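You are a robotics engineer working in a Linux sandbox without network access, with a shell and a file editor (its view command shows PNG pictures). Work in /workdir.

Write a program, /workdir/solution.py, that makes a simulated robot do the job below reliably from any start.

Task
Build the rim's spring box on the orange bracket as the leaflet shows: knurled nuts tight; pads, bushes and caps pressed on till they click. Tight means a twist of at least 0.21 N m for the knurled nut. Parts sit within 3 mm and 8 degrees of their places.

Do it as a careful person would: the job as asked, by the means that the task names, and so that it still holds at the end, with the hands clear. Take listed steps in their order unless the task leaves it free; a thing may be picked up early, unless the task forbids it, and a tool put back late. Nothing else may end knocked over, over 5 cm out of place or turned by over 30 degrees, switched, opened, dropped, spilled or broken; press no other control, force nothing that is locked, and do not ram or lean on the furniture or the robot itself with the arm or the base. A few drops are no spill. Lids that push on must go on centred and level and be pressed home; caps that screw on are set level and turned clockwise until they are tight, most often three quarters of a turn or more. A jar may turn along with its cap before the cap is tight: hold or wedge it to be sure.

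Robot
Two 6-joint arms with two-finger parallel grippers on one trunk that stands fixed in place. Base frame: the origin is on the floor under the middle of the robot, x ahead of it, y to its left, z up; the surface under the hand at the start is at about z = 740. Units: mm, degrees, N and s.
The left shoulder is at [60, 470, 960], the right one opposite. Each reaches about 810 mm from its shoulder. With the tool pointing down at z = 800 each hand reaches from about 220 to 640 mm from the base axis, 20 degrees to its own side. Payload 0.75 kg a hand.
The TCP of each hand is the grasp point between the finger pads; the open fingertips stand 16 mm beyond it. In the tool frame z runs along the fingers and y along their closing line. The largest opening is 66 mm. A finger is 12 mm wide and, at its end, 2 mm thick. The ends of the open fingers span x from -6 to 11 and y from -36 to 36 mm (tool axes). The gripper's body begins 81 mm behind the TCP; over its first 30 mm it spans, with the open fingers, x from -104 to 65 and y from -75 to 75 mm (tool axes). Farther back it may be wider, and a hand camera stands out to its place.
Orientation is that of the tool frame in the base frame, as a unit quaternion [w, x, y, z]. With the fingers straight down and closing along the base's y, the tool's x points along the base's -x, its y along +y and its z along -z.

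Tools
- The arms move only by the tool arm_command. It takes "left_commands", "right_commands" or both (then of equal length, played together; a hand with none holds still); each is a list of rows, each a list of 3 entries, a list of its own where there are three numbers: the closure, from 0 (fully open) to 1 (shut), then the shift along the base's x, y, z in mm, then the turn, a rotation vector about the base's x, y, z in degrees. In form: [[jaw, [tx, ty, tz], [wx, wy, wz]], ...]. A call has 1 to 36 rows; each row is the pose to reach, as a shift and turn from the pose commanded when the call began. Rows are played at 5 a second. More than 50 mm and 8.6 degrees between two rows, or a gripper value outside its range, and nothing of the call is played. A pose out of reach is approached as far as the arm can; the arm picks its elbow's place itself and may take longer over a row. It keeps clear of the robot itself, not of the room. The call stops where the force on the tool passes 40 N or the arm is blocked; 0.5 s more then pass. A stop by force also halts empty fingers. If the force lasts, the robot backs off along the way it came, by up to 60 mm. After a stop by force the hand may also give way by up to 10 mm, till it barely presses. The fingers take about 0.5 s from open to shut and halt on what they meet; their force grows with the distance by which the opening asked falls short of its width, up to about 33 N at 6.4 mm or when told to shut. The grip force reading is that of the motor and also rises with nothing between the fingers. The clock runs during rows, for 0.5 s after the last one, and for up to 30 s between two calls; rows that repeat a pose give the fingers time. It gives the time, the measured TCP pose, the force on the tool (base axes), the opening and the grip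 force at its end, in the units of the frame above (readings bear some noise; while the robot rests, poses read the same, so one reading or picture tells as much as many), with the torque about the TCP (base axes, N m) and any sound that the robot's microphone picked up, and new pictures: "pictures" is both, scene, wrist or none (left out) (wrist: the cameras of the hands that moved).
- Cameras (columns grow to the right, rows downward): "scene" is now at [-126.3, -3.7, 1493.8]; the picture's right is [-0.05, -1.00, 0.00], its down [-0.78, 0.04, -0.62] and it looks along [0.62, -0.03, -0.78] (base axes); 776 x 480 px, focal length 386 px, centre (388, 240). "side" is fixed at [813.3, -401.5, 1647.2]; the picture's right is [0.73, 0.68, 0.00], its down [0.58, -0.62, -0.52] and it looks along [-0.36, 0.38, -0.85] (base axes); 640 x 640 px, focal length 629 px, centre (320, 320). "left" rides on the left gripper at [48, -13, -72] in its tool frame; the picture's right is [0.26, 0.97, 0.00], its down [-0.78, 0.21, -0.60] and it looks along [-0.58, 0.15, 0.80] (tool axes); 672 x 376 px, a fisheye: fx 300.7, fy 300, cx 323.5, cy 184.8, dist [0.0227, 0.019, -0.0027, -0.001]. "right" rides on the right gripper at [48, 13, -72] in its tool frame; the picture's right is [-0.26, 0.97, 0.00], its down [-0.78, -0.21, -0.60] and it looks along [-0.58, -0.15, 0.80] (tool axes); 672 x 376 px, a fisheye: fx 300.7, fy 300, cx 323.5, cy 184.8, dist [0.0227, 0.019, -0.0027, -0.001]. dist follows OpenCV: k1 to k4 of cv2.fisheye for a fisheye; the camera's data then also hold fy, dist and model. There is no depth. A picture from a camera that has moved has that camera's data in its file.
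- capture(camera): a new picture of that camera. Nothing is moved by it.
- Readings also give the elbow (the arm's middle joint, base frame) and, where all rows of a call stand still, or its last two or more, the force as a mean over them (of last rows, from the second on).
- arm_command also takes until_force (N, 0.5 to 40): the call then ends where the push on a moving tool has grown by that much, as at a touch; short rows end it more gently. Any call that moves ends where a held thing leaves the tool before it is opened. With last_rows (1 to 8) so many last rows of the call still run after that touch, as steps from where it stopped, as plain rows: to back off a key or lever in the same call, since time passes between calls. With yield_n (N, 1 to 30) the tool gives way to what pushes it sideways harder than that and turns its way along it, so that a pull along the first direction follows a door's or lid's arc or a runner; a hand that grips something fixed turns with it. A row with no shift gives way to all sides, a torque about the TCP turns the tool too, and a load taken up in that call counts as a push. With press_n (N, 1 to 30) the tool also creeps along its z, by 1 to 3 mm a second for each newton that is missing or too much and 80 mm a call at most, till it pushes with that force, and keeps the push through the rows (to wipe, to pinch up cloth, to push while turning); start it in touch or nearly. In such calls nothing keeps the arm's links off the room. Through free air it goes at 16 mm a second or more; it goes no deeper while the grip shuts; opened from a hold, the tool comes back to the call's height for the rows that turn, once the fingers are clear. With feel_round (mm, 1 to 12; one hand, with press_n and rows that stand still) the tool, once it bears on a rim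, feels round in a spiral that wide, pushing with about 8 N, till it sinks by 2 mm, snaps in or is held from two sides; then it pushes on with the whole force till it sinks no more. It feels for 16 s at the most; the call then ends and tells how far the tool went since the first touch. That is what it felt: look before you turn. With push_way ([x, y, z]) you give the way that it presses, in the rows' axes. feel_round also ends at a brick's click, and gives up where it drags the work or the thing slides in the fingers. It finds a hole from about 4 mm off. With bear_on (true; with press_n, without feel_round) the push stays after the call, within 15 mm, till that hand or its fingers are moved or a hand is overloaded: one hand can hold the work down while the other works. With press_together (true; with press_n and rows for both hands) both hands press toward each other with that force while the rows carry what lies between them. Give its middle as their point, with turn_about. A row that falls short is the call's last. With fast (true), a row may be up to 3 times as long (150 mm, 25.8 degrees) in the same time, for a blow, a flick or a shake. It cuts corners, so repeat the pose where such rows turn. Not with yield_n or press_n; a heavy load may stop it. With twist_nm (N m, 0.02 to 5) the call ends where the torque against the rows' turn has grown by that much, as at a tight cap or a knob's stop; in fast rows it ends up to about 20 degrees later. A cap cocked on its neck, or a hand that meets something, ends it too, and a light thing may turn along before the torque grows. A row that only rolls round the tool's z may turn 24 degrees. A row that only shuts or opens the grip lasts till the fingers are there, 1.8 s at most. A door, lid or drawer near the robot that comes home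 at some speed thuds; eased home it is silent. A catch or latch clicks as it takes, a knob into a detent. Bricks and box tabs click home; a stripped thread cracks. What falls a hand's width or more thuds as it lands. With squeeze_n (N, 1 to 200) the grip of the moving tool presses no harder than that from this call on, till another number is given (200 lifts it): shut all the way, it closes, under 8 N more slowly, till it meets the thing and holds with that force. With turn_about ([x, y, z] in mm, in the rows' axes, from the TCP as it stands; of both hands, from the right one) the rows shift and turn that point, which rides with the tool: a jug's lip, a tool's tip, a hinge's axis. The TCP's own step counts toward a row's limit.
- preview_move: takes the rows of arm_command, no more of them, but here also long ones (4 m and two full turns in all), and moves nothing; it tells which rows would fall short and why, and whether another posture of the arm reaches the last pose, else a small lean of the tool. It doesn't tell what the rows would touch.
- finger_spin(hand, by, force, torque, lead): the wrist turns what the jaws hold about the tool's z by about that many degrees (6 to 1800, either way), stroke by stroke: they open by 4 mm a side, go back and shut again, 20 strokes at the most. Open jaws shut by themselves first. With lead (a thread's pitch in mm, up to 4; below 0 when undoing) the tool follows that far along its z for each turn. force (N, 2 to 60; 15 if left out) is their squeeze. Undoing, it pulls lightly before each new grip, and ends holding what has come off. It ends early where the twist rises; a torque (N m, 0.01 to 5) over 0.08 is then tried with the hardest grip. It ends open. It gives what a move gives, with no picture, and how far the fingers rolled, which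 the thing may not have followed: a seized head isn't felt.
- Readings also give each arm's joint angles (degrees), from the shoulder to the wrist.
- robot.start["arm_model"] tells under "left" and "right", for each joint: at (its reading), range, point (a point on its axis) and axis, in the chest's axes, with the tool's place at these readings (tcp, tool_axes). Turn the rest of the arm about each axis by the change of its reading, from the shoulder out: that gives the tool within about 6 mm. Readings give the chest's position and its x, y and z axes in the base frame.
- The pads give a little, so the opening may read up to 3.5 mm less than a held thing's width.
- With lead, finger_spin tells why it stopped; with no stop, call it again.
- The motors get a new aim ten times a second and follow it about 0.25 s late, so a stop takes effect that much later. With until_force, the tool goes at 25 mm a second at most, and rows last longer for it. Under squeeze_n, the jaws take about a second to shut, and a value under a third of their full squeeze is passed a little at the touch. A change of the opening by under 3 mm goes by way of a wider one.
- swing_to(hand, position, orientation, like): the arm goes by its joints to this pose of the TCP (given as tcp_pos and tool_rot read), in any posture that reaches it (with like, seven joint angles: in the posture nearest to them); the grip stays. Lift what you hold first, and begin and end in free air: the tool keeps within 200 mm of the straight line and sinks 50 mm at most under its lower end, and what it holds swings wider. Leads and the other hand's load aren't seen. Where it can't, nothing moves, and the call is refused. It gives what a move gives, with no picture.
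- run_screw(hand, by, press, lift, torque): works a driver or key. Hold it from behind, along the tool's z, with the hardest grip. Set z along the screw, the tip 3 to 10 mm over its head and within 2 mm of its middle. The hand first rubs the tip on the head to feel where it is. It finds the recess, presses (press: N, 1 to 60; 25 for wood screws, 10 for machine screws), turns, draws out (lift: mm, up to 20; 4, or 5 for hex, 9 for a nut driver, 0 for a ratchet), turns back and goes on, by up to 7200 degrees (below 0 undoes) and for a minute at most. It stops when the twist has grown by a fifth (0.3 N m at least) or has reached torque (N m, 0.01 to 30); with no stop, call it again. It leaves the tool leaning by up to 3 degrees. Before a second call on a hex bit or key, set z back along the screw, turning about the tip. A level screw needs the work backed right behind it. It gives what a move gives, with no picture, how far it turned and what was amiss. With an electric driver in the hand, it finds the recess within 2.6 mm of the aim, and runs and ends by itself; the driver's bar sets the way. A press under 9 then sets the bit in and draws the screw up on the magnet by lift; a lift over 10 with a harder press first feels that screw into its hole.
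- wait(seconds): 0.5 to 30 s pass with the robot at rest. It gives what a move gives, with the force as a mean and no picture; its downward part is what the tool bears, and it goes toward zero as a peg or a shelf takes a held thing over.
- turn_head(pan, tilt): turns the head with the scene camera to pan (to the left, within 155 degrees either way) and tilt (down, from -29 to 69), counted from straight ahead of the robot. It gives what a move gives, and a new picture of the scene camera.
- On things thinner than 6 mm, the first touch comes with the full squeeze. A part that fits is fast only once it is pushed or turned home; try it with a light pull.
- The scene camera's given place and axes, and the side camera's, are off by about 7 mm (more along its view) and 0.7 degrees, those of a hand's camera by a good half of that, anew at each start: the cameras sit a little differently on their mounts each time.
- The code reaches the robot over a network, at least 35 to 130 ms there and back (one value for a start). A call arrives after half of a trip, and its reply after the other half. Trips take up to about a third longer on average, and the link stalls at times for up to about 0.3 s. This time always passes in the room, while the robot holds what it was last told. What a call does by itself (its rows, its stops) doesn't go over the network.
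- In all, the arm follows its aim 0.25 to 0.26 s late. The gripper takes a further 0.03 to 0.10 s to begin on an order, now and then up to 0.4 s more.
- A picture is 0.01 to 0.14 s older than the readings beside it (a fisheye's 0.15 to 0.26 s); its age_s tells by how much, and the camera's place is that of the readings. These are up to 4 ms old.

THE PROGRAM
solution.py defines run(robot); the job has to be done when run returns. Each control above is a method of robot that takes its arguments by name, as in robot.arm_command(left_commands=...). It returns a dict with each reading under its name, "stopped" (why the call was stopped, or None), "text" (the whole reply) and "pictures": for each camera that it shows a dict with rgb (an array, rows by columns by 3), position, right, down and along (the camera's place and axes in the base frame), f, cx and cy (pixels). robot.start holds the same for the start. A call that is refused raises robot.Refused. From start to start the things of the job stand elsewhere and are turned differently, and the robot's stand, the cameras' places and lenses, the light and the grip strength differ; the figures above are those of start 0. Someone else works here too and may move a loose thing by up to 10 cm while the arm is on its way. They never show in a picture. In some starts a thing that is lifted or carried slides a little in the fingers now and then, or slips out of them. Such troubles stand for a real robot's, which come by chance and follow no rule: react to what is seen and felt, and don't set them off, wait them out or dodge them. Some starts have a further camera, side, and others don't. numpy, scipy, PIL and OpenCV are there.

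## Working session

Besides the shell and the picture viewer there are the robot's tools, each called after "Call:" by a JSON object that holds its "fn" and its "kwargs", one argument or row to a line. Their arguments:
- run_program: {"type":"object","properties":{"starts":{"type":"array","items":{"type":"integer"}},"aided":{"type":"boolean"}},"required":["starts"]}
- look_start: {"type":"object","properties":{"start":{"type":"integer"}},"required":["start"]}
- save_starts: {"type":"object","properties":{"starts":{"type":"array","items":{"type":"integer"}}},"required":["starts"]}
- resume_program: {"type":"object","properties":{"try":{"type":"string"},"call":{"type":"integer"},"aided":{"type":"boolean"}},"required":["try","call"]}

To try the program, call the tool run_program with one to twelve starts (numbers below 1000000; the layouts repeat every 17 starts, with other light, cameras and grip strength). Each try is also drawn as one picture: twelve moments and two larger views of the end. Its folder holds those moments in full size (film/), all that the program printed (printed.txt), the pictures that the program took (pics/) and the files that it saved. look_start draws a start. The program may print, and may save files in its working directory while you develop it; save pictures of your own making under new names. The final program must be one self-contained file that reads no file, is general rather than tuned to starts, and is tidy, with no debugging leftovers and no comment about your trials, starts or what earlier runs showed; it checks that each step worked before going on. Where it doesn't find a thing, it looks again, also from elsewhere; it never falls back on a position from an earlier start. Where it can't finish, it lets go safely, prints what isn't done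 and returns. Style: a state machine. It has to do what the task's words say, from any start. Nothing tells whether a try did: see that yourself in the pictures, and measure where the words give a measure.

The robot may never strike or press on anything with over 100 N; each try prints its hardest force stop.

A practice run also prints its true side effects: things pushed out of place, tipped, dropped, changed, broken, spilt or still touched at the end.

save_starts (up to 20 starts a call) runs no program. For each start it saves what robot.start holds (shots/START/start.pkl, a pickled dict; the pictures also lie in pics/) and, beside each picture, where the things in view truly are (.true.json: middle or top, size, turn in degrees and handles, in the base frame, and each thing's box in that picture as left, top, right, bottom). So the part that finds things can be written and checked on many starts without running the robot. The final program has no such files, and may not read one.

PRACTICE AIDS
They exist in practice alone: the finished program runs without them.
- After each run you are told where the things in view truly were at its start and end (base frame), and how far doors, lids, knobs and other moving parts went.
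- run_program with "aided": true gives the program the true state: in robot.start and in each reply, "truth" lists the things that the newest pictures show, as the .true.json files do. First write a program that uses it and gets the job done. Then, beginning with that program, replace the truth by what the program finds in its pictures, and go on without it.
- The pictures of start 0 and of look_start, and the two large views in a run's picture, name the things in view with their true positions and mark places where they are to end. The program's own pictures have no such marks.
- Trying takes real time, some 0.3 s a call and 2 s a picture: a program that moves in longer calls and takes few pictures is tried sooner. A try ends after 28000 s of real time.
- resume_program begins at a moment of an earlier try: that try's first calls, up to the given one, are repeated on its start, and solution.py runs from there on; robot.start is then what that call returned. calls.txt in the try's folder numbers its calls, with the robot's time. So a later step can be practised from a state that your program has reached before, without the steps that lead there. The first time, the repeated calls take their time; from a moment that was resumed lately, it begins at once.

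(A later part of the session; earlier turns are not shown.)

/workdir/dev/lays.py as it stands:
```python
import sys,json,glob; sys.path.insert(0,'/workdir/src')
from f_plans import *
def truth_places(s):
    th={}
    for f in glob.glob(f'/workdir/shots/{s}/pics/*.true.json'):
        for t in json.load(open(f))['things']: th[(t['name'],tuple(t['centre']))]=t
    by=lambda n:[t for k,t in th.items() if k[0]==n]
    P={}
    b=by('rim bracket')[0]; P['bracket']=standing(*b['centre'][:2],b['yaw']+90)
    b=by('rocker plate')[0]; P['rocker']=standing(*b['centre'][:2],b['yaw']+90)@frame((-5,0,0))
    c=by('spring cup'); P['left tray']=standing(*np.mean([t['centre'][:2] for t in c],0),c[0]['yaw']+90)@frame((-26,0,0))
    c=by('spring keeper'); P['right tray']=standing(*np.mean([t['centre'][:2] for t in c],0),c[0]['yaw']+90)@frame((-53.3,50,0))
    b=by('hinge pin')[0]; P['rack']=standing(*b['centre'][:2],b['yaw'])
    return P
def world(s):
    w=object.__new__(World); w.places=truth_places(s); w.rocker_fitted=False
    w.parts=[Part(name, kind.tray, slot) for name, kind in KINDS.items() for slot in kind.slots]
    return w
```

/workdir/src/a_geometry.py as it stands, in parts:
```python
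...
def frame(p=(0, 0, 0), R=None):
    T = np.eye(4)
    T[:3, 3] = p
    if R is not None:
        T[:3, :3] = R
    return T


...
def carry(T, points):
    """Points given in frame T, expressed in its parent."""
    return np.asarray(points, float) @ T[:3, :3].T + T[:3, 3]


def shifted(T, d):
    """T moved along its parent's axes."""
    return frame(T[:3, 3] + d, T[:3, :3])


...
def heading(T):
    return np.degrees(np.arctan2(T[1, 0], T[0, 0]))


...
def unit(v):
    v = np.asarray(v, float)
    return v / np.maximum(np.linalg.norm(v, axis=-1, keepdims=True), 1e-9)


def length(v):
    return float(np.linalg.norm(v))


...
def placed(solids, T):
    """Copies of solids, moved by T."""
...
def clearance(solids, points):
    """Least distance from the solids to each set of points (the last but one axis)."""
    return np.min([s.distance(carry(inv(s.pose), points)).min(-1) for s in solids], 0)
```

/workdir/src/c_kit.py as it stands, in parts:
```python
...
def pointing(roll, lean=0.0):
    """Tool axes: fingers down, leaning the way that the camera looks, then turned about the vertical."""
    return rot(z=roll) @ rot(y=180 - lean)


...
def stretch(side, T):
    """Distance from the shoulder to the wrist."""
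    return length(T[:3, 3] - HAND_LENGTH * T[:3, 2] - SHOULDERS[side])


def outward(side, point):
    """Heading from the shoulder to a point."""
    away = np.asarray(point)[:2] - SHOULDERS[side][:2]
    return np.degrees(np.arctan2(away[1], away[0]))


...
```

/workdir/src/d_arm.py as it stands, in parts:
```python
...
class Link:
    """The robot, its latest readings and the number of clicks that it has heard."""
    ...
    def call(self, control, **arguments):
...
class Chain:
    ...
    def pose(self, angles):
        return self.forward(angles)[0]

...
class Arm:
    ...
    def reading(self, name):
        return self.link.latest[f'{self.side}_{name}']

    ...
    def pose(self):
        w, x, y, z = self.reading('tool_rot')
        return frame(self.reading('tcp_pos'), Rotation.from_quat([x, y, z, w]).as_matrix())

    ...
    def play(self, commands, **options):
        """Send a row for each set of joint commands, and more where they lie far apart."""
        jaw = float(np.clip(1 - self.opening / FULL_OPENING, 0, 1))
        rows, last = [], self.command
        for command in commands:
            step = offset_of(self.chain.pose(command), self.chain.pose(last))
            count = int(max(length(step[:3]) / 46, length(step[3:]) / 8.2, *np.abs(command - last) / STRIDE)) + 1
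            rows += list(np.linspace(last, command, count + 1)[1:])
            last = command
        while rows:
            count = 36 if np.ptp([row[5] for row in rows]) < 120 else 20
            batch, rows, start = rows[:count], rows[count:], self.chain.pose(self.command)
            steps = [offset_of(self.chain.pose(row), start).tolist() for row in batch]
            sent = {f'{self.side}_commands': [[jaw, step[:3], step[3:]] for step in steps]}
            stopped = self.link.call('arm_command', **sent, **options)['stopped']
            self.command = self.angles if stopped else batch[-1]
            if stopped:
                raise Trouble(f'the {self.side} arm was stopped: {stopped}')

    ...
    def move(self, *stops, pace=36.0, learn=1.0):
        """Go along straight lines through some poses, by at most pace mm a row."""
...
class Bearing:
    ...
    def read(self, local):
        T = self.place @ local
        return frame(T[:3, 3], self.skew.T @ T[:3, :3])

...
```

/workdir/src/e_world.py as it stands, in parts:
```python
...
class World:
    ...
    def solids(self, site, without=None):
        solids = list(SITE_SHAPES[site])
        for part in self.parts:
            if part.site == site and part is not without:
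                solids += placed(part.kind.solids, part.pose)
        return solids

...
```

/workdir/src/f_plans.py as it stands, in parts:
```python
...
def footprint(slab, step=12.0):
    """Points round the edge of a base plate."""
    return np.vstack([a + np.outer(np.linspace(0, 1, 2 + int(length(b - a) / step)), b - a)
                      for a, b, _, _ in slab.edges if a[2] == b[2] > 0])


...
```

Call:
{"fn": "resume_program", "kwargs": {
  "try": "015_start0",
  "call": 75
}}

```text
start 0: the program ran to its end; ended at 341 s after 137 calls; force stops 1, the hardest at 40 N; side effects: sb rocker is still touched; picture: runs/017_start0/film.png
truly, at the start (base frame, mm): rim bracket middle [587.0, 13.0, 794.0], turned -82.0 degrees; rocker plate middle [647.0, 245.0, 754.0], turned -95.0 degrees; hinge pin middle [671.0, -267.0, 770.0], turned 0.0 degrees; spring cup middle [471.0, 290.0, 757.0], turned -117.0 degrees; coil spring middle [574.0, -196.0, 774.0], turned -99.0 degrees; spring keeper middle [559.0, -295.0, 758.0], turned -99.0 degrees; keeper washer middle [521.0, -188.0, 761.0], turned -99.0 degrees; spring cup middle [448.0, 245.0, 757.0], turned -117.0 degrees; coil spring middle [566.0, -245.0, 774.0], turned -29.0 degrees; spring keeper middle [551.0, -344.0, 758.0], turned -99.0 degrees; keeper washer middle [514.0, -238.0, 761.0], turned -99.0 degrees; pin cap middle [670.0, -147.0, 770.0], turned 0.0 degrees; bump pad middle [447.0, 358.0, 760.0], turned -117.0 degrees; mounting bush middle [402.0, 269.0, 759.0], turned -117.0 degrees; knurled nut middle [507.0, -287.0, 758.0], turned -99.0 degrees; thread cap middle [463.0, -230.0, 759.0], turned -99.0 degrees
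truly, at the end (base frame, mm): rim bracket middle [304.0, -5.0, 794.0], turned -87.0 degrees; rocker plate middle [634.0, 250.0, 771.0], turned -95.0 degrees; hinge pin middle [671.0, -267.0, 770.0], turned 0.0 degrees; spring cup middle [471.0, 289.0, 757.0], turned -117.0 degrees; coil spring middle [574.0, -196.0, 774.0], turned -99.0 degrees; spring keeper middle [559.0, -295.0, 758.0], turned -99.0 degrees; keeper washer middle [521.0, -188.0, 761.0], turned -99.0 degrees; spring cup middle [448.0, 244.0, 757.0], turned -117.0 degrees; coil spring middle [566.0, -245.0, 774.0], turned -29.0 degrees; spring keeper middle [551.0, -344.0, 758.0], turned -99.0 degrees; keeper washer middle [514.0, -238.0, 761.0], turned -99.0 degrees; pin cap middle [670.0, -147.0, 770.0], turned 0.0 degrees; bump pad middle [363.0, -32.0, 753.0], turned 95.0 degrees; mounting bush middle [352.0, -77.0, 748.0], turned -128.0 degrees; knurled nut middle [507.0, -287.0, 758.0], turned -99.0 degrees; thread cap middle [463.0, -230.0, 759.0], turned -99.0 degrees
```

```bash
cd /workdir && cat > L <<'EOF'
#!/bin/bash
# L run [from-pattern] [grep -v pattern]
f=$(ls -d /workdir/runs/$1*|head -1)/log.txt
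sed -n "/${2:-.}/,\$p" $f | sed 's/ spread \[[^]]*\]//; s/  */ /g; s/\[ /[/g; s/ \]/]/g; s/^\[[0-9.]* #\([0-9]*\)\]/\1/' | grep -Ev "${3:-NOTHING}|^ *File|^ *~|^ *\^" | cut -c1-${W:-150}
EOF
./L 017 . "sight|survey|part |off |lag" | head -150
```

```text
75 ==== STEP 2
77 hold bush tool [0. 0. -12.] [5, 7, 7]
81 settle [-1.5 1.7 -0.8] 2.3 -0.8 tilt 0.3
82 settle [-0.4 -0.6 -0.8] 0.7 -0.8 tilt 0.7
83 gap 22.4 33.4
85 place [-0. 0. 78.] 5
88 settle [-1.1 4.9 27.6] 14.6 24.0 tilt 2.9
89 settle [1. -1.1 2.1] 0.6 2.5 tilt 0.6
90 line up 0.4 11.6 [-0.4 0.4 -0.4]
91 dip [0.4 0.7 1.] [2.3, -2.8, 3.5]
92 SAID heard: snap
92 feed -2.0 [0.2 0.5 0.] [0.3 -0.2 -0.2] [0.2, -1.7, 12.4]
92 short 2.00310734821975
93 clicked True
94 at [-0.2 -0.1 0.2 0.5 -0.9 -0.4]
98 INSPECT bush [-0.1 -0. 0.2 -0.1 -0.4 -0.] 0.93
98 CKPT 3 call 98
98 ==== STEP 3
98 hold bush tool [-0.3 -5. -6.] [5, 4, 19, 43]
103 settle [-3. 0.1 -1.4] 3.0 -1.4 tilt 0.2
104 settle [-1.4 0.5 0.] 1.5 0.0 tilt 0.4
105 settle [-1. -0.1 0.] 1.0 0.0 tilt 0.2
106 gap 22.5 33.2
108 place [-2.1 -4.7 -48.] 2
110 settle [-3.8 2.5 8.2] 6.8 6.5 tilt 1.5
111 settle [-0.6 -0.2 -3.3] 1.2 -3.1 tilt 0.6
112 line up 1.6 7.2 [-0.2 -0.1 -0.4]
112 settle [-0.6 -1.4 -0.1] 1.6 0.3 tilt 0.4
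113 settle [0.1 1.6 0.8] 1.7 0.3 tilt 0.6
114 settle [0.1 -0.9 0.8] 0.6 1.1 tilt 0.2
115 line up 0.6 8.0 [0.1 -0.1 -0.3]
116 dip [1.1 0.3 -0.] [-4.9, 7.5, 1.9]
117 feed -2.0 [1.8 0.3 -0.5] [-0. -0.4 -0.1] [5.3, -10.7, -1.8]
117 short 1.455335726209647
118 push 5 -0.7 [1.6 0.5 -0.8] [-0.1 -0.4 0.2] [2.2, -3.0, -0.7]
119 push 5 0.0 [1.3 0.6 -0.7] [-0.1 -0.4 0.2] [1.9, -4.3, 0.0]
120 push 5 0.8 [1.1 0.7 -0.5] [-0.1 -0.3 0.3] [2.9, -5.4, 0.8]
121 push 5 3.7 [1.2 0.7 -1.] [-0.2 -0.3 0.2] [1.9, -3.1, 3.7]
122 SAID heard: snap
122 push 5 9.0 [0.4 1. -1.9] [-0.1 -0.3 0.3] [5.5, -8.2, 9.0]
123 clicked True
124 at [2.1 0.3 -2.2 0.1 0.2 -0.1]
128 INSPECT bush [0.1 0. 0.1 -0.1 -0.1 0.] 0.95
128 CKPT 4 call 128
128 ==== STEP 4
128 hold pad tool [0. -15. 0.] [15, 19, 13, 12, 15, 17]
132 settle [1.3 -0.3 0.8] 1.3 0.8 tilt 0.2
133 settle [1.1 -0.9 0.9] 1.4 0.9 tilt 0.5
134 settle [-0.6 -1.6 0.4] 1.7 0.4 tilt 0.6
135 settle [-0.1 0.5 0.4] 0.5 0.4 tilt 0.6
136 gap 20.6 32.8
138 place [-17.3 -7.7 -131.1] 7
140 settle [-8.5 9. 5.2] 13.5 0.2 tilt 3.1
141 settle [0.7 1.2 -1.2] 1.3 -1.3 tilt 0.4
142 line up 0.6 8.9 [-0.1 -0. -0.5]
143 dip [-0.5 -0.1 6.] [-2.8, 2.3, 1.9]
144 push 5 3.9 [-0.6 -0.3 3.1] [-1.2 0.3 -0.6] [-0.7, -1.2, 3.9]
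145 feed -2.0 [-0.7 0.8 1.1] [0.2 -0.1 -0.] [6.1, -4.7, -2.2]
145 short 3.0644916500600736
146 push 5 -0.8 [-0.8 0.8 1.1] [0.5 -0.1 0.] [0.3, -0.3, -0.8]
147 push 5 1.4 [-0.8 0.2 1.] [0.3 -0.1 -0.1] [-0.7, 1.3, 1.4]
148 SAID heard: snap
148 push 5 2.9 [-0.9 -0.3 0.1] [0.4 -0. -0.1] [2.3, -3.4, 2.9]
149 clicked True
150 at [-0.1 0.2 -1.2 0.4 -0.4 -0.5]
154 INSPECT pad [-0.1 0.1 -0.3 0.1 0.2 0.] 1.0
154 CKPT 5 call 154
154 ==== STEP 5
154 hold pad tool [0.8 -15. 6.] [29, 19, 14, 13, 16, 19]
158 settle [-3.4 0.1 -1.9] 3.4 -1.9 tilt 0.5
159 settle [-0.3 -0.3 -0.3] 0.4 -0.3 tilt 0.2
160 gap 20.2 32.9
162 place [-21.9 -2.3 -166.6] 8
164 settle [-5.8 10.9 1.7] 12.2 -2.6 tilt 3.5
165 settle [0. -1.9 2.3] 1.3 2.7 tilt 0.3
166 line up 1.8 12.4 [0.3 0. -0.1]
166 settle [0.1 -2.9 4.9] 1.8 5.4 tilt 0.3
167 settle [0.4 -0.4 -0.3] 0.6 -0.1 tilt 0.3
168 line up 0.4 7.0 [0.3 0.1 -0.2]
169 dip [-0.3 -0.7 5.4] [-3.0, 5.1, 3.6]
170 SAID heard: snap
170 feed -2.0 [-0.2 -0. -0.6] [-0. -0.2 -0.1] [3.6, -4.5, 9.8]
170 short 1.4088483628688415
171 clicked True
172 at [-0.3 -0.2 -1. -0.1 -0.4 -0.2]
176 INSPECT pad [-0.1 -0. -0.6 -0.1 0.1 0.] 1.0
176 CKPT 6 call 176
176 ==== STEP 6
176 drag left 0
182 settle [0.9 -0.1 0.] 0.9 0.0 tilt 0.3
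183 gap 3.8
184 offset [-13.1 -2.4 2.2]
196 CKPT 7 call 196
196 ==== STEP 7
198 hold rocker tool [4.7 -4.7 -89.9] [None, None, None, 21, 22, 24, 27, 31, 35, 39, 43, 47, 51, 55, 59, 63]
202 settle [-3.9 1.8 -4.2] 4.3 -4.2 tilt 0.8
203 settle [0.7 -0.7 2.8] 1.0 2.8 tilt 0.6
204 settle [0.9 1.5 0.7] 1.8 0.7 tilt 0.6
205 settle [2.7 -1.7 3.8] 3.2 3.8 tilt 1.0
206 settle [0.8 0.5 0.4] 0.9 0.4 tilt 0.2
207 gap 4.6 33.3
209 gap 3.7
211 place [-0.1 0. -90.] 20
212 SAID stops so far: 1, the hardest at 40 N | stopped in row 2 (left hand): the force on the tool passed its limit at 40 N (the readings are from af
212 Traceback (most recent call last):
 try: go(robot)
 log('==== STEP',k); STEPS[k](j); ckpt(j,k+1)
 lambda j:bring(j,WORK_SPOT),lambda j:put(j,'left','rocker',(0,0),20,88)]
 seat=j.carry_to(h,seat,rise)
 hand.travel(shifted(self.tool_for(hand, seat, rise + 12 * np.sign(rise)), (15 if known else 30) * UP))
 self.move(first, frame((first[:3, 3] + last[:3, 3]) / 2, halfway[:3, :3]), last, goal)
 self.drive(path[1:], learn)
 self.play([taken_up, taken_up + 0.3 * (commands[0] - taken_up), *commands, commands[-1]])
 raise Trouble(f'the {self.side} arm was stopped: {stopped}')
d_arm.Trouble: the left arm was stopped: stopped in row 2 (left hand): the force on the tool passed its limit at 40 N (the readings are from after the
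```

```bash
cd /workdir && cp solution.py dev/driver2.py && tail -8 runs/017_start0/calls.txt && python3 - <<'EOF'
s=open('src/d_arm.py').read()
s=s.replace("""            self.command = self.angles if stopped else batch[-1]
""","""            log('      play', len(batch), 'cmd', batch[-1], 'q', self.angles, 'sag', self.sag, round(stretch(self.side, self.pose)), self.reading('force'))  #dev
            self.command = self.angles if stopped else batch[-1]
""")
open('src/d_arm.py','w').write(s)
EOF
sed -i "s/^RESUME=.*/RESUME=('017_start0',7,7)/" solution.py
```

```text
205 331.5 s arm_command
206 333.7 s arm_command
207 335.5 s arm_command
208 337.4 s arm_command
209 339.8 s arm_command
210 339.9 s capture
211 340.1 s capture
212 341.3 s arm_command
```

Call:
{"fn": "resume_program", "kwargs": {
  "try": "017_start0",
  "call": 196
}}

```text
start 0: the program ran to its end; ended at 334 s after 14 calls; force stops 1, the hardest at 40 N; side effects: sb rocker is still touched; picture: runs/018_start0/film.png
truly, at the start (base frame, mm): rim bracket middle [587.0, 13.0, 794.0], turned -82.0 degrees; rocker plate middle [647.0, 245.0, 754.0], turned -95.0 degrees; hinge pin middle [671.0, -267.0, 770.0], turned 0.0 degrees; spring cup middle [471.0, 290.0, 757.0], turned -117.0 degrees; coil spring middle [574.0, -196.0, 774.0], turned -99.0 degrees; spring keeper middle [559.0, -295.0, 758.0], turned -99.0 degrees; keeper washer middle [521.0, -188.0, 761.0], turned -99.0 degrees; spring cup middle [448.0, 245.0, 757.0], turned -117.0 degrees; coil spring middle [566.0, -245.0, 774.0], turned -29.0 degrees; spring keeper middle [551.0, -344.0, 758.0], turned -99.0 degrees; keeper washer middle [514.0, -238.0, 761.0], turned -99.0 degrees; pin cap middle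 [670.0, -147.0, 770.0], turned 0.0 degrees; bump pad middle [447.0, 358.0, 760.0], turned -117.0 degrees; mounting bush middle [402.0, 269.0, 759.0], turned -117.0 degrees; knurled nut middle [507.0, -287.0, 758.0], turned -99.0 degrees; thread cap middle [463.0, -230.0, 759.0], turned -99.0 degrees
truly, at the end (base frame, mm): rim bracket middle [304.0, -4.0, 794.0], turned -87.0 degrees; rocker plate middle [631.0, 252.0, 772.0], turned -95.0 degrees; hinge pin middle [671.0, -267.0, 770.0], turned 0.0 degrees; spring cup middle [471.0, 289.0, 757.0], turned -117.0 degrees; coil spring middle [574.0, -196.0, 774.0], turned -99.0 degrees; spring keeper middle [559.0, -295.0, 758.0], turned -99.0 degrees; keeper washer middle [521.0, -188.0, 761.0], turned -99.0 degrees; spring cup middle [448.0, 245.0, 757.0], turned -117.0 degrees; coil spring middle [566.0, -245.0, 774.0], turned -29.0 degrees; spring keeper middle [551.0, -344.0, 758.0], turned -99.0 degrees; keeper washer middle [514.0, -238.0, 761.0], turned -99.0 degrees; pin cap middle [670.0, -147.0, 770.0], turned 0.0 degrees; bump pad middle [364.0, -31.0, 753.0], turned 96.0 degrees; mounting bush middle [353.0, -76.0, 748.0], turned -127.0 degrees; knurled nut middle [507.0, -287.0, 758.0], turned -99.0 degrees; thread cap middle [463.0, -230.0, 759.0], turned -99.0 degrees
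```

```bash
cd /workdir && W=190 ./L 018 . "sight|survey|off |lag" | head -32
```

```text
196 ==== STEP 7
197 play 28 cmd [20.4 54.5 42.1 -0.8 74.8 0.1] q [20.2 53.7 43.5 -0.1 74.3 -0.] sag [0.3 0.5 0. -0.6 -0.5 0.2] 582 [2.2, -0.2, 1.9]
198 hold rocker tool [4.7 -4.7 -89.9] [None, None, None, 21, 22, 24, 27, 31, 35, 39, 43, 47, 51, 55, 59, 63]
199 play 22 cmd [21.4 60.9 36.6 0.9 75.5 -71.7] q [21. 62.2 34.3 1.7 78.8 -71.9] sag [0.3 -0.1 -1.9 -0.5 0.8 0.3] 594 [-10.1, 5.0, 1.0]
201 play 6 cmd [21.4 57.9 42.8 -0.1 69.9 -71.4] q [21. 60.6 40.9 1.2 72.3 -71.9] sag [0.4 -2.3 2.8 -1. -3. 0.3] 586 [15.7, -5.7, -2.3]
202 play 8 cmd [21.2 62.6 41.3 -0.1 67.5 -71.3] q [21. 63. 41.1 0.9 69.4 -71.8] sag [0.4 -1.8 1.4 -1. -2.2 0.5] 585 [-10.5, 4.6, 1.9]
202 settle [0.4 -0. 1.6] 0.4 1.6 tilt 0.4
203 play 9 cmd [21.2 63. 41.8 0.3 68. -71.5] q [21. 63.1 41.1 1.2 69.7 -72.] sag [0.3 -1.4 0.9 -1. -1.8 0.4] 585 [0.4, -0.6, 2.2]
203 settle [-1.6 0. -0.6] 1.6 -0.6 tilt 0.2
204 play 3 cmd [21.3 61.9 41.5 0.2 68. -71.2] q [21. 63.2 41. 0.7 69.7 -71.9] sag [0.3 -1.2 0.4 -1.1 -1.6 0.6] 586 [-1.8, 1.0, -1.2]
204 settle [-0.7 0.8 -0.5] 1.1 -0.5 tilt 0.5
205 play 5 cmd [21.3 61.9 41.5 0.2 68. -71.2] q [21. 63.1 40.8 1.1 70.1 -71.7] sag [0.3 -1.2 0.4 -0.9 -1.8 0.6] 586 [-1.9, 0.5, 1.1]
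205 gap 4.6 33.4
206 play 6 cmd [21.3 59.7 40.4 0.2 70.2 -71.] q [21. 63. 39.6 1.1 72.4 -71.5] sag [0.3 -1.2 0.4 -0.9 -1.8 0.6] 587 [10.0, -3.8, -8.5]
207 play 9 cmd [21.3 56.5 37.9 -0. 75.8 -70.9] q [21. 62.9 37.4 1.2 77.7 -71.5] sag [0.3 -2.4 1.3 -0.9 -2.4 0.4] 590 [22.9, -9.0, -16.4]
207 gap 3.9
208 part rocker [0.3 -0.4 -0.9 -6.1 0. -0.] share 0.91 106 v003_rocker
209 part rocker [-0. -0. 0. -0. 0. 0.] share 0.91 105 v004_rocker
209 place [-0.1 0. -90.] 19
210 SAID stops so far: 1, the hardest at 40 N | stopped in row 3 (left hand): the force on the tool passed its limit at 40 N (the readings are from after the stop); the commanded pose is now
210 play 22 cmd [64.1 30.1 66.8 1.2 75.4 -21.9] q [21. 62.9 37.8 1. 78.8 -71.5] sag [0.3 -5.5 1. -1. -2.1 0.5] 590 [-10.9, 4.5, -3.9]
210 Traceback (most recent call last):
 try: go(robot)
 log('==== STEP',k); STEPS[k](j); ckpt(j,k+1)
 lambda j:bring(j,WORK_SPOT),lambda j:put(j,'left','rocker',(0,0),20,88)]
 seat=j.carry_to(h,seat,rise)
 hand.travel(shifted(self.tool_for(hand, seat, rise + 12 * np.sign(rise)), (15 if known else 30) * UP))
 self.move(first, frame((first[:3, 3] + last[:3, 3]) / 2, halfway[:3, :3]), last, goal)
 self.drive(path[1:], learn)
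 self.play([taken_up, taken_up + 0.3 * (commands[0] - taken_up), *commands, commands[-1]])
 raise Trouble(f'the {self.side} arm was stopped: {stopped}')
d_arm.Trouble: the left arm was stopped: stopped in row 3 (left hand): the force on the tool passed its limit at 40 N (the readings are from after the stop); the commanded pose is now the me
```

```bash
cd /workdir && cp solution.py dev/driver2.py && cat > solution.py <<'EOF'
import sys; sys.path.insert(0,'/workdir/src')
from g_job import *
def run(robot):
    link=Link(robot); h=Arm(link,'left'); h.opening=0
    def show(t): print(t,h.command,h.angles,h.pose[:3,3],round(stretch('left',h.pose)),h.reading('force'),h.reading('torque'),flush=True)
    show('start')
    c=h.command.copy()
    try:
        for k in range(1,9): h.play([c-SHOULDER*k]*2); show('sh')
        link.call('capture',camera='scene')
        h.play([c-SHOULDER*5]*2); c=h.command.copy()
        for k in range(1,9): h.play(list(np.linspace(h.command,c+k*np.array([0,-3,6,0,-3,0]),4)[1:])+[c+k*np.array([0,-3,6,0,-3,0])]); show('in')
    except Trouble as e: print(e); show('stopped')
EOF
```

```text
(no output)
```

Call:
{"fn": "resume_program", "kwargs": {
  "try": "018_start0",
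  "call": 205
}}

```text
start 0: the program ran to its end; ended at 337 s after 8 calls; force stops 1, the hardest at 40 N; side effects: sb rocker is still touched; picture: runs/019_start0/film.png
truly, at the start (base frame, mm): rim bracket middle [587.0, 13.0, 794.0], turned -82.0 degrees; rocker plate middle [647.0, 245.0, 754.0], turned -95.0 degrees; hinge pin middle [671.0, -267.0, 770.0], turned 0.0 degrees; spring cup middle [471.0, 290.0, 757.0], turned -117.0 degrees; coil spring middle [574.0, -196.0, 774.0], turned -99.0 degrees; spring keeper middle [559.0, -295.0, 758.0], turned -99.0 degrees; keeper washer middle [521.0, -188.0, 761.0], turned -99.0 degrees; spring cup middle [448.0, 245.0, 757.0], turned -117.0 degrees; coil spring middle [566.0, -245.0, 774.0], turned -29.0 degrees; spring keeper middle [551.0, -344.0, 758.0], turned -99.0 degrees; keeper washer middle [514.0, -238.0, 761.0], turned -99.0 degrees; pin cap middle [670.0, -147.0, 770.0], turned 0.0 degrees; bump pad middle [447.0, 358.0, 760.0], turned -117.0 degrees; mounting bush middle [402.0, 269.0, 759.0], turned -117.0 degrees; knurled nut middle [507.0, -287.0, 758.0], turned -99.0 degrees; thread cap middle [463.0, -230.0, 759.0], turned -99.0 degrees
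truly, at the end (base frame, mm): rim bracket middle [304.0, -4.0, 794.0], turned -87.0 degrees; rocker plate middle [652.0, 243.0, 768.0], turned -95.0 degrees; hinge pin middle [671.0, -267.0, 770.0], turned 0.0 degrees; spring cup middle [471.0, 289.0, 757.0], turned -117.0 degrees; coil spring middle [574.0, -196.0, 774.0], turned -99.0 degrees; spring keeper middle [559.0, -295.0, 758.0], turned -99.0 degrees; keeper washer middle [521.0, -188.0, 761.0], turned -99.0 degrees; spring cup middle [448.0, 245.0, 757.0], turned -117.0 degrees; coil spring middle [566.0, -245.0, 774.0], turned -29.0 degrees; spring keeper middle [551.0, -344.0, 758.0], turned -99.0 degrees; keeper washer middle [514.0, -238.0, 761.0], turned -99.0 degrees; pin cap middle [670.0, -147.0, 770.0], turned 0.0 degrees; bump pad middle [364.0, -31.0, 753.0], turned 96.0 degrees; mounting bush middle [353.0, -76.0, 748.0], turned -127.0 degrees; knurled nut middle [507.0, -287.0, 758.0], turned -99.0 degrees; thread cap middle [463.0, -230.0, 759.0], turned -99.0 degrees
start [ 21.   63.1  40.6   1.2  70.3 -71.7] [ 21.   63.1  40.6   1.2  70.3 -71.7] [625.4 249.4 773.2] 586 [-8.3, 3.4, 0.0] [0.06, 0.08, 0.01]
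sh [ 21.   62.1  40.6   1.2  70.3 -71.7] [ 21.   63.2  40.3   1.2  70.5 -71.9] [625.8 249.3 773.8] 586 [11.2, -3.1, -1.2] [0.09, 0.57, 0.01]
sh [ 21.   61.1  40.6   1.2  70.3 -71.7] [ 21.   62.9  40.5   1.2  70.3 -71.8] [626.2 248.8 775.2] 586 [1.9, -0.3, -3.5] [0.23, 0.15, -0.03]
sh [ 21.   60.1  40.6   1.2  70.3 -71.7] [ 21.   62.8  40.5   1.2  70.2 -72. ] [627.2 248.8 777.1] 586 [14.7, -5.3, -9.6] [-0.03, 0.2, 0.03]
sh [ 21.   59.1  40.6   1.2  70.3 -71.7] [ 21.   62.7  40.4   1.2  70.4 -72. ] [627.3 248.8 778.2] 586 [10.6, -4.7, -11.8] [0.02, 0.01, 0.06]
sh [ 21.   58.1  40.6   1.2  70.3 -71.7] [ 21.   62.8  40.2   1.3  70.4 -71.9] [627.7 248.4 778.7] 587 [24.2, -9.1, -14.4] [0.07, 0.12, -0.01]
sh [ 21.   57.1  40.6   1.2  70.3 -71.7] [ 21.   62.7  40.1   1.2  70.2 -71.8] [628.6 248.  779.4] 587 [26.3, -10.2, -16.0] [-0.03, 0.08, 0.01]
sh [ 21.   56.1  40.6   1.2  70.3 -71.7] [ 21.   62.7  39.9   1.4  70.3 -72. ] [629.4 247.4 781.2] 587 [23.5, -9.1, -17.4] [0.01, -0.1, 0.02]
the left arm was stopped: stopped in row 2 (left hand): the force on the tool passed its limit at 40 N (the readings are from after the stop); the commanded pose is now the measured one
stopped [ 20.9  62.5  39.7   1.3  70.7 -72. ] [ 20.9  62.5  39.7   1.3  70.7 -72. ] [629.9 247.8 784.3] 587 [2.0, 0.2, -3.7] [0.01, 0.13, -0.02]
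```

```bash
cd /workdir && cat runs/019*/printed.txt | cut -c1-220
```

```text
start [ 21.   63.1  40.6   1.2  70.3 -71.7] [ 21.   63.1  40.6   1.2  70.3 -71.7] [625.4 249.4 773.2] 586 [-8.3, 3.4, 0.0] [0.06, 0.08, 0.01]
sh [ 21.   62.1  40.6   1.2  70.3 -71.7] [ 21.   63.2  40.3   1.2  70.5 -71.9] [625.8 249.3 773.8] 586 [11.2, -3.1, -1.2] [0.09, 0.57, 0.01]
sh [ 21.   61.1  40.6   1.2  70.3 -71.7] [ 21.   62.9  40.5   1.2  70.3 -71.8] [626.2 248.8 775.2] 586 [1.9, -0.3, -3.5] [0.23, 0.15, -0.03]
sh [ 21.   60.1  40.6   1.2  70.3 -71.7] [ 21.   62.8  40.5   1.2  70.2 -72. ] [627.2 248.8 777.1] 586 [14.7, -5.3, -9.6] [-0.03, 0.2, 0.03]
sh [ 21.   59.1  40.6   1.2  70.3 -71.7] [ 21.   62.7  40.4   1.2  70.4 -72. ] [627.3 248.8 778.2] 586 [10.6, -4.7, -11.8] [0.02, 0.01, 0.06]
sh [ 21.   58.1  40.6   1.2  70.3 -71.7] [ 21.   62.8  40.2   1.3  70.4 -71.9] [627.7 248.4 778.7] 587 [24.2, -9.1, -14.4] [0.07, 0.12, -0.01]
sh [ 21.   57.1  40.6   1.2  70.3 -71.7] [ 21.   62.7  40.1   1.2  70.2 -71.8] [628.6 248.  779.4] 587 [26.3, -10.2, -16.0] [-0.03, 0.08, 0.01]
sh [ 21.   56.1  40.6   1.2  70.3 -71.7] [ 21.   62.7  39.9   1.4  70.3 -72. ] [629.4 247.4 781.2] 587 [23.5, -9.1, -17.4] [0.01, -0.1, 0.02]
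the left arm was stopped: stopped in row 2 (left hand): the force on the tool passed its limit at 40 N (the readings are from after the stop); the commanded pose is now the measured one
stopped [ 20.9  62.5  39.7   1.3  70.7 -72. ] [ 20.9  62.5  39.7   1.3  70.7 -72. ] [629.9 247.8 784.3] 587 [2.0, 0.2, -3.7] [0.01, 0.13, -0.02]
```

```bash
cd /workdir && cat > solution.py <<'EOF'
import sys; sys.path.insert(0,'/workdir/src')
from g_job import *
def run(robot):
    link=Link(robot); h=Arm(link,'left'); h.opening=0
    def show(t): print(t,h.command-h.angles,h.angles,h.pose[:3,3],round(length((h.pose[:3,3]-SHOULDERS['left'])[:2])),h.reading('force'),flush=True)
    show('start'); T=h.pose; way=unit((SHOULDERS['left']-T[:3,3])*[1,1,0])
    T=frame(T[:3,3],pointing(-90))
    try:
        for d in (20,40,60,80):
            h.move(shifted(T,way*d),pace=6,learn=0); show('in')
            h.move(shifted(T,way*d+40*UP),pace=8,learn=0); show('  up')
            link.call('wait',seconds=1); show('  wait')
    except Trouble as e: print(e); show('stopped')
EOF
```

```text
(no output)
```

Call:
{"fn": "resume_program", "kwargs": {
  "try": "018_start0",
  "call": 205
}}

```text
start 0: the program ran to its end; ended at 353 s after 12 calls; force stops 0; side effects: sb rocker is still touched; picture: runs/020_start0/film.png
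truly, at the start (base frame, mm): rim bracket middle [587.0, 13.0, 794.0], turned -82.0 degrees; rocker plate middle [647.0, 245.0, 754.0], turned -95.0 degrees; hinge pin middle [671.0, -267.0, 770.0], turned 0.0 degrees; spring cup middle [471.0, 290.0, 757.0], turned -117.0 degrees; coil spring middle [574.0, -196.0, 774.0], turned -99.0 degrees; spring keeper middle [559.0, -295.0, 758.0], turned -99.0 degrees; keeper washer middle [521.0, -188.0, 761.0], turned -99.0 degrees; spring cup middle [448.0, 245.0, 757.0], turned -117.0 degrees; coil spring middle [566.0, -245.0, 774.0], turned -29.0 degrees; spring keeper middle [551.0, -344.0, 758.0], turned -99.0 degrees; keeper washer middle [514.0, -238.0, 761.0], turned -99.0 degrees; pin cap middle [670.0, -147.0, 770.0], turned 0.0 degrees; bump pad middle [447.0, 358.0, 760.0], turned -117.0 degrees; mounting bush middle [402.0, 269.0, 759.0], turned -117.0 degrees; knurled nut middle [507.0, -287.0, 758.0], turned -99.0 degrees; thread cap middle [463.0, -230.0, 759.0], turned -99.0 degrees
truly, at the end (base frame, mm): rim bracket middle [304.0, -4.0, 794.0], turned -87.0 degrees; rocker plate middle [571.0, 276.0, 790.0], turned -93.0 degrees; hinge pin middle [671.0, -267.0, 770.0], turned 0.0 degrees; spring cup middle [470.0, 290.0, 757.0], turned -117.0 degrees; coil spring middle [574.0, -196.0, 774.0], turned -99.0 degrees; spring keeper middle [559.0, -295.0, 758.0], turned -99.0 degrees; keeper washer middle [521.0, -188.0, 761.0], turned -99.0 degrees; spring cup middle [447.0, 245.0, 757.0], turned -117.0 degrees; coil spring middle [566.0, -245.0, 774.0], turned -29.0 degrees; spring keeper middle [551.0, -344.0, 758.0], turned -99.0 degrees; keeper washer middle [514.0, -238.0, 761.0], turned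 -99.0 degrees; pin cap middle [670.0, -147.0, 770.0], turned 0.0 degrees; bump pad middle [364.0, -31.0, 753.0], turned 96.0 degrees; mounting bush middle [353.0, -76.0, 748.0], turned -127.0 degrees; knurled nut middle [507.0, -287.0, 758.0], turned -99.0 degrees; thread cap middle [463.0, -230.0, 759.0], turned -99.0 degrees
start [0. 0. 0. 0. 0. 0.] [ 21.   63.1  40.6   1.2  70.3 -71.7] [625.4 249.4 773.2] 607 [-8.3, 3.4, 0.0]
in [ 0.2  0.5  0.1 -0.1  0.2 -0.4] [ 21.2  63.8  39.2  -0.1  76.9 -68.2] [608.7 257.9 772.1] 588 [2.0, -0.2, 1.3]
  up [ 0.1 -4.3  0.3  0.2  0.1 -0.3] [ 21.3  63.7  37.2  -0.1  81.7 -68.5] [601.1 259.1 783.5] 581 [13.1, -4.1, -13.3]
  wait [ 0.1 -4.1  0.1  0.3  0.3 -0.3] [ 21.4  63.4  37.4  -0.1  81.6 -68.5] [601.3 259.  784.7] 581 [13.2, -5.4, -12.2]
in [ 0.  -1.1  0.5  0.3  0.  -0. ] [ 21.4  57.2  52.4  -0.1  70.3 -68.8] [588.6 263.4 772. ] 568 [13.8, -3.8, -2.7]
  up [-0.1 -4.3 -0.5  0.3  0.6 -0.1] [ 21.4  57.1  51.2  -0.1  74.8 -68.5] [580.1 267.1 779.7] 558 [13.8, -6.0, -14.8]
  wait [-0.1 -4.3 -0.5  0.3  0.6 -0.1] [ 21.4  57.   51.2  -0.1  74.9 -68.5] [580.5 267.  780.7] 559 [13.8, -5.9, -15.5]
in [-0.1 -0.8  0.1  0.3  0.2 -0.3] [ 21.4  52.1  62.5  -0.1  65.3 -68.5] [569.2 271.4 772.6] 547 [11.6, -4.8, -3.7]
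  up [-0.1 -2.2 -0.3  0.2  0.4 -0.2] [ 21.3  49.8  60.8  -0.1  70.3 -68.5] [568.1 272.  802.7] 545 [2.0, -1.3, -9.7]
  wait [-0.1 -2.2 -0.1  0.3  0.2 -0.3] [ 21.4  49.8  60.7  -0.2  70.4 -68.5] [568.5 271.9 803.6] 546 [1.9, -1.2, -10.0]
in [-0.3 -0.3  0.7  0.2  0.3  0.3] [ 21.6  47.5  70.1  -0.1  61.  -69.1] [555.1 274.9 780. ] 532 [12.5, -6.4, -0.4]
  up [-0.2 -2.1  0.2  0.1 -0.3 -0.1] [ 21.5  45.4  68.7   0.   66.9 -68.4] [549.3 277.8 805.9] 526 [5.5, -1.5, -9.3]
  wait [-0.2 -1.8  0.   0.2  0.  -0.2] [ 21.5  45.1  68.8  -0.   66.6 -68.4] [550.5 277.4 808.3] 527 [7.7, -3.5, -9.1]
```

```bash
cd /workdir
cd dev && cat > t_tow.py <<'EOF'
from lays import *
for s in range(17):
    w=world(s); P=w.places['rocker']; edge=footprint(KINDS['rocker'].solids[0])*[1,1,.5]
    others=placed(SITE_SHAPES['left tray'][:1],w.places['left tray'])
    fin=carry(P,(-14.7,0,0)); best=(1e9,)
    for a in range(90,200,5):
      for turn in (-15,0,15):
        d=rot(z=a)[:,0]
        for k in range(0,160,5):
            Q=shifted(P,d*k)@frame(R=rot(z=turn*min(k/40,1)))
            if clearance(others,carry(Q,edge))<12 or Q[1,3]>380: break
            r=length((carry(Q,(-14.7,0,0))-SHOULDERS['left'])[:2])
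            c=max(r,525)+0.05*k+0.1*abs(turn)
            if c<best[0]: best=(c,round(r),a,k,turn)
    print(s,P[:2,3].round(),round(heading(P)),'r',round(length((fin-SHOULDERS['left'])[:2])),'out',round(outward('left',fin)),'tray',w.places['left tray'][:2,3].round(),round(heading(w.places['left tray'])),best[1:])
EOF
python3 t_tow.py
```

```text
0 [642. 245.] -5 r 610 out -21 tray [436. 279.] -27 (537, 175, 75, -15)
1 [659. 210.] 7 r 640 out -24 tray [454. 270.] -16 (543, 110, 155, -15)
2 [662. 254.] 32 r 630 out -21 tray [468. 280.] 4 (527, 120, 140, -15)
3 [654. 204.] -17 r 636 out -24 tray [458. 237.] 27 (525, 125, 135, 0)
4 [654. 228.] 14 r 630 out -23 tray [464. 292.] 21 (525, 120, 140, 0)
5 [648. 211.] -5 r 628 out -24 tray [473. 262.] -16 (562, 100, 140, 0)
6 [661. 244.] 12 r 630 out -21 tray [471. 303.] -9 (545, 115, 125, -15)
7 [645. 253.] -3 r 610 out -21 tray [482. 289.] -3 (544, 105, 130, 0)
8 [661. 205.] 7 r 644 out -24 tray [484. 273.] -17 (576, 100, 140, -15)
9 [663. 249.] -9 r 628 out -20 tray [459. 272.] -1 (524, 120, 145, 0)
10 [646. 239.] -9 r 616 out -22 tray [455. 223.] -5 (523, 115, 140, 15)
11 [664. 243.] -11 r 631 out -21 tray [422. 276.] 10 (525, 145, 110, 0)
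12 [644. 205.] -8 r 627 out -25 tray [483. 248.] -2 (554, 100, 155, 0)
13 [674. 230.] 2 r 646 out -22 tray [506. 307.] 21 (556, 110, 155, 15)
14 [658. 245.] -17 r 624 out -21 tray [474. 286.] -1 (533, 115, 140, 15)
15 [665. 259.] 9 r 628 out -20 tray [437. 272.] -27 (534, 120, 135, 15)
16 [660. 237.] -33 r 629 out -21 tray [478. 248.] 16 (523, 120, 150, -15)
```

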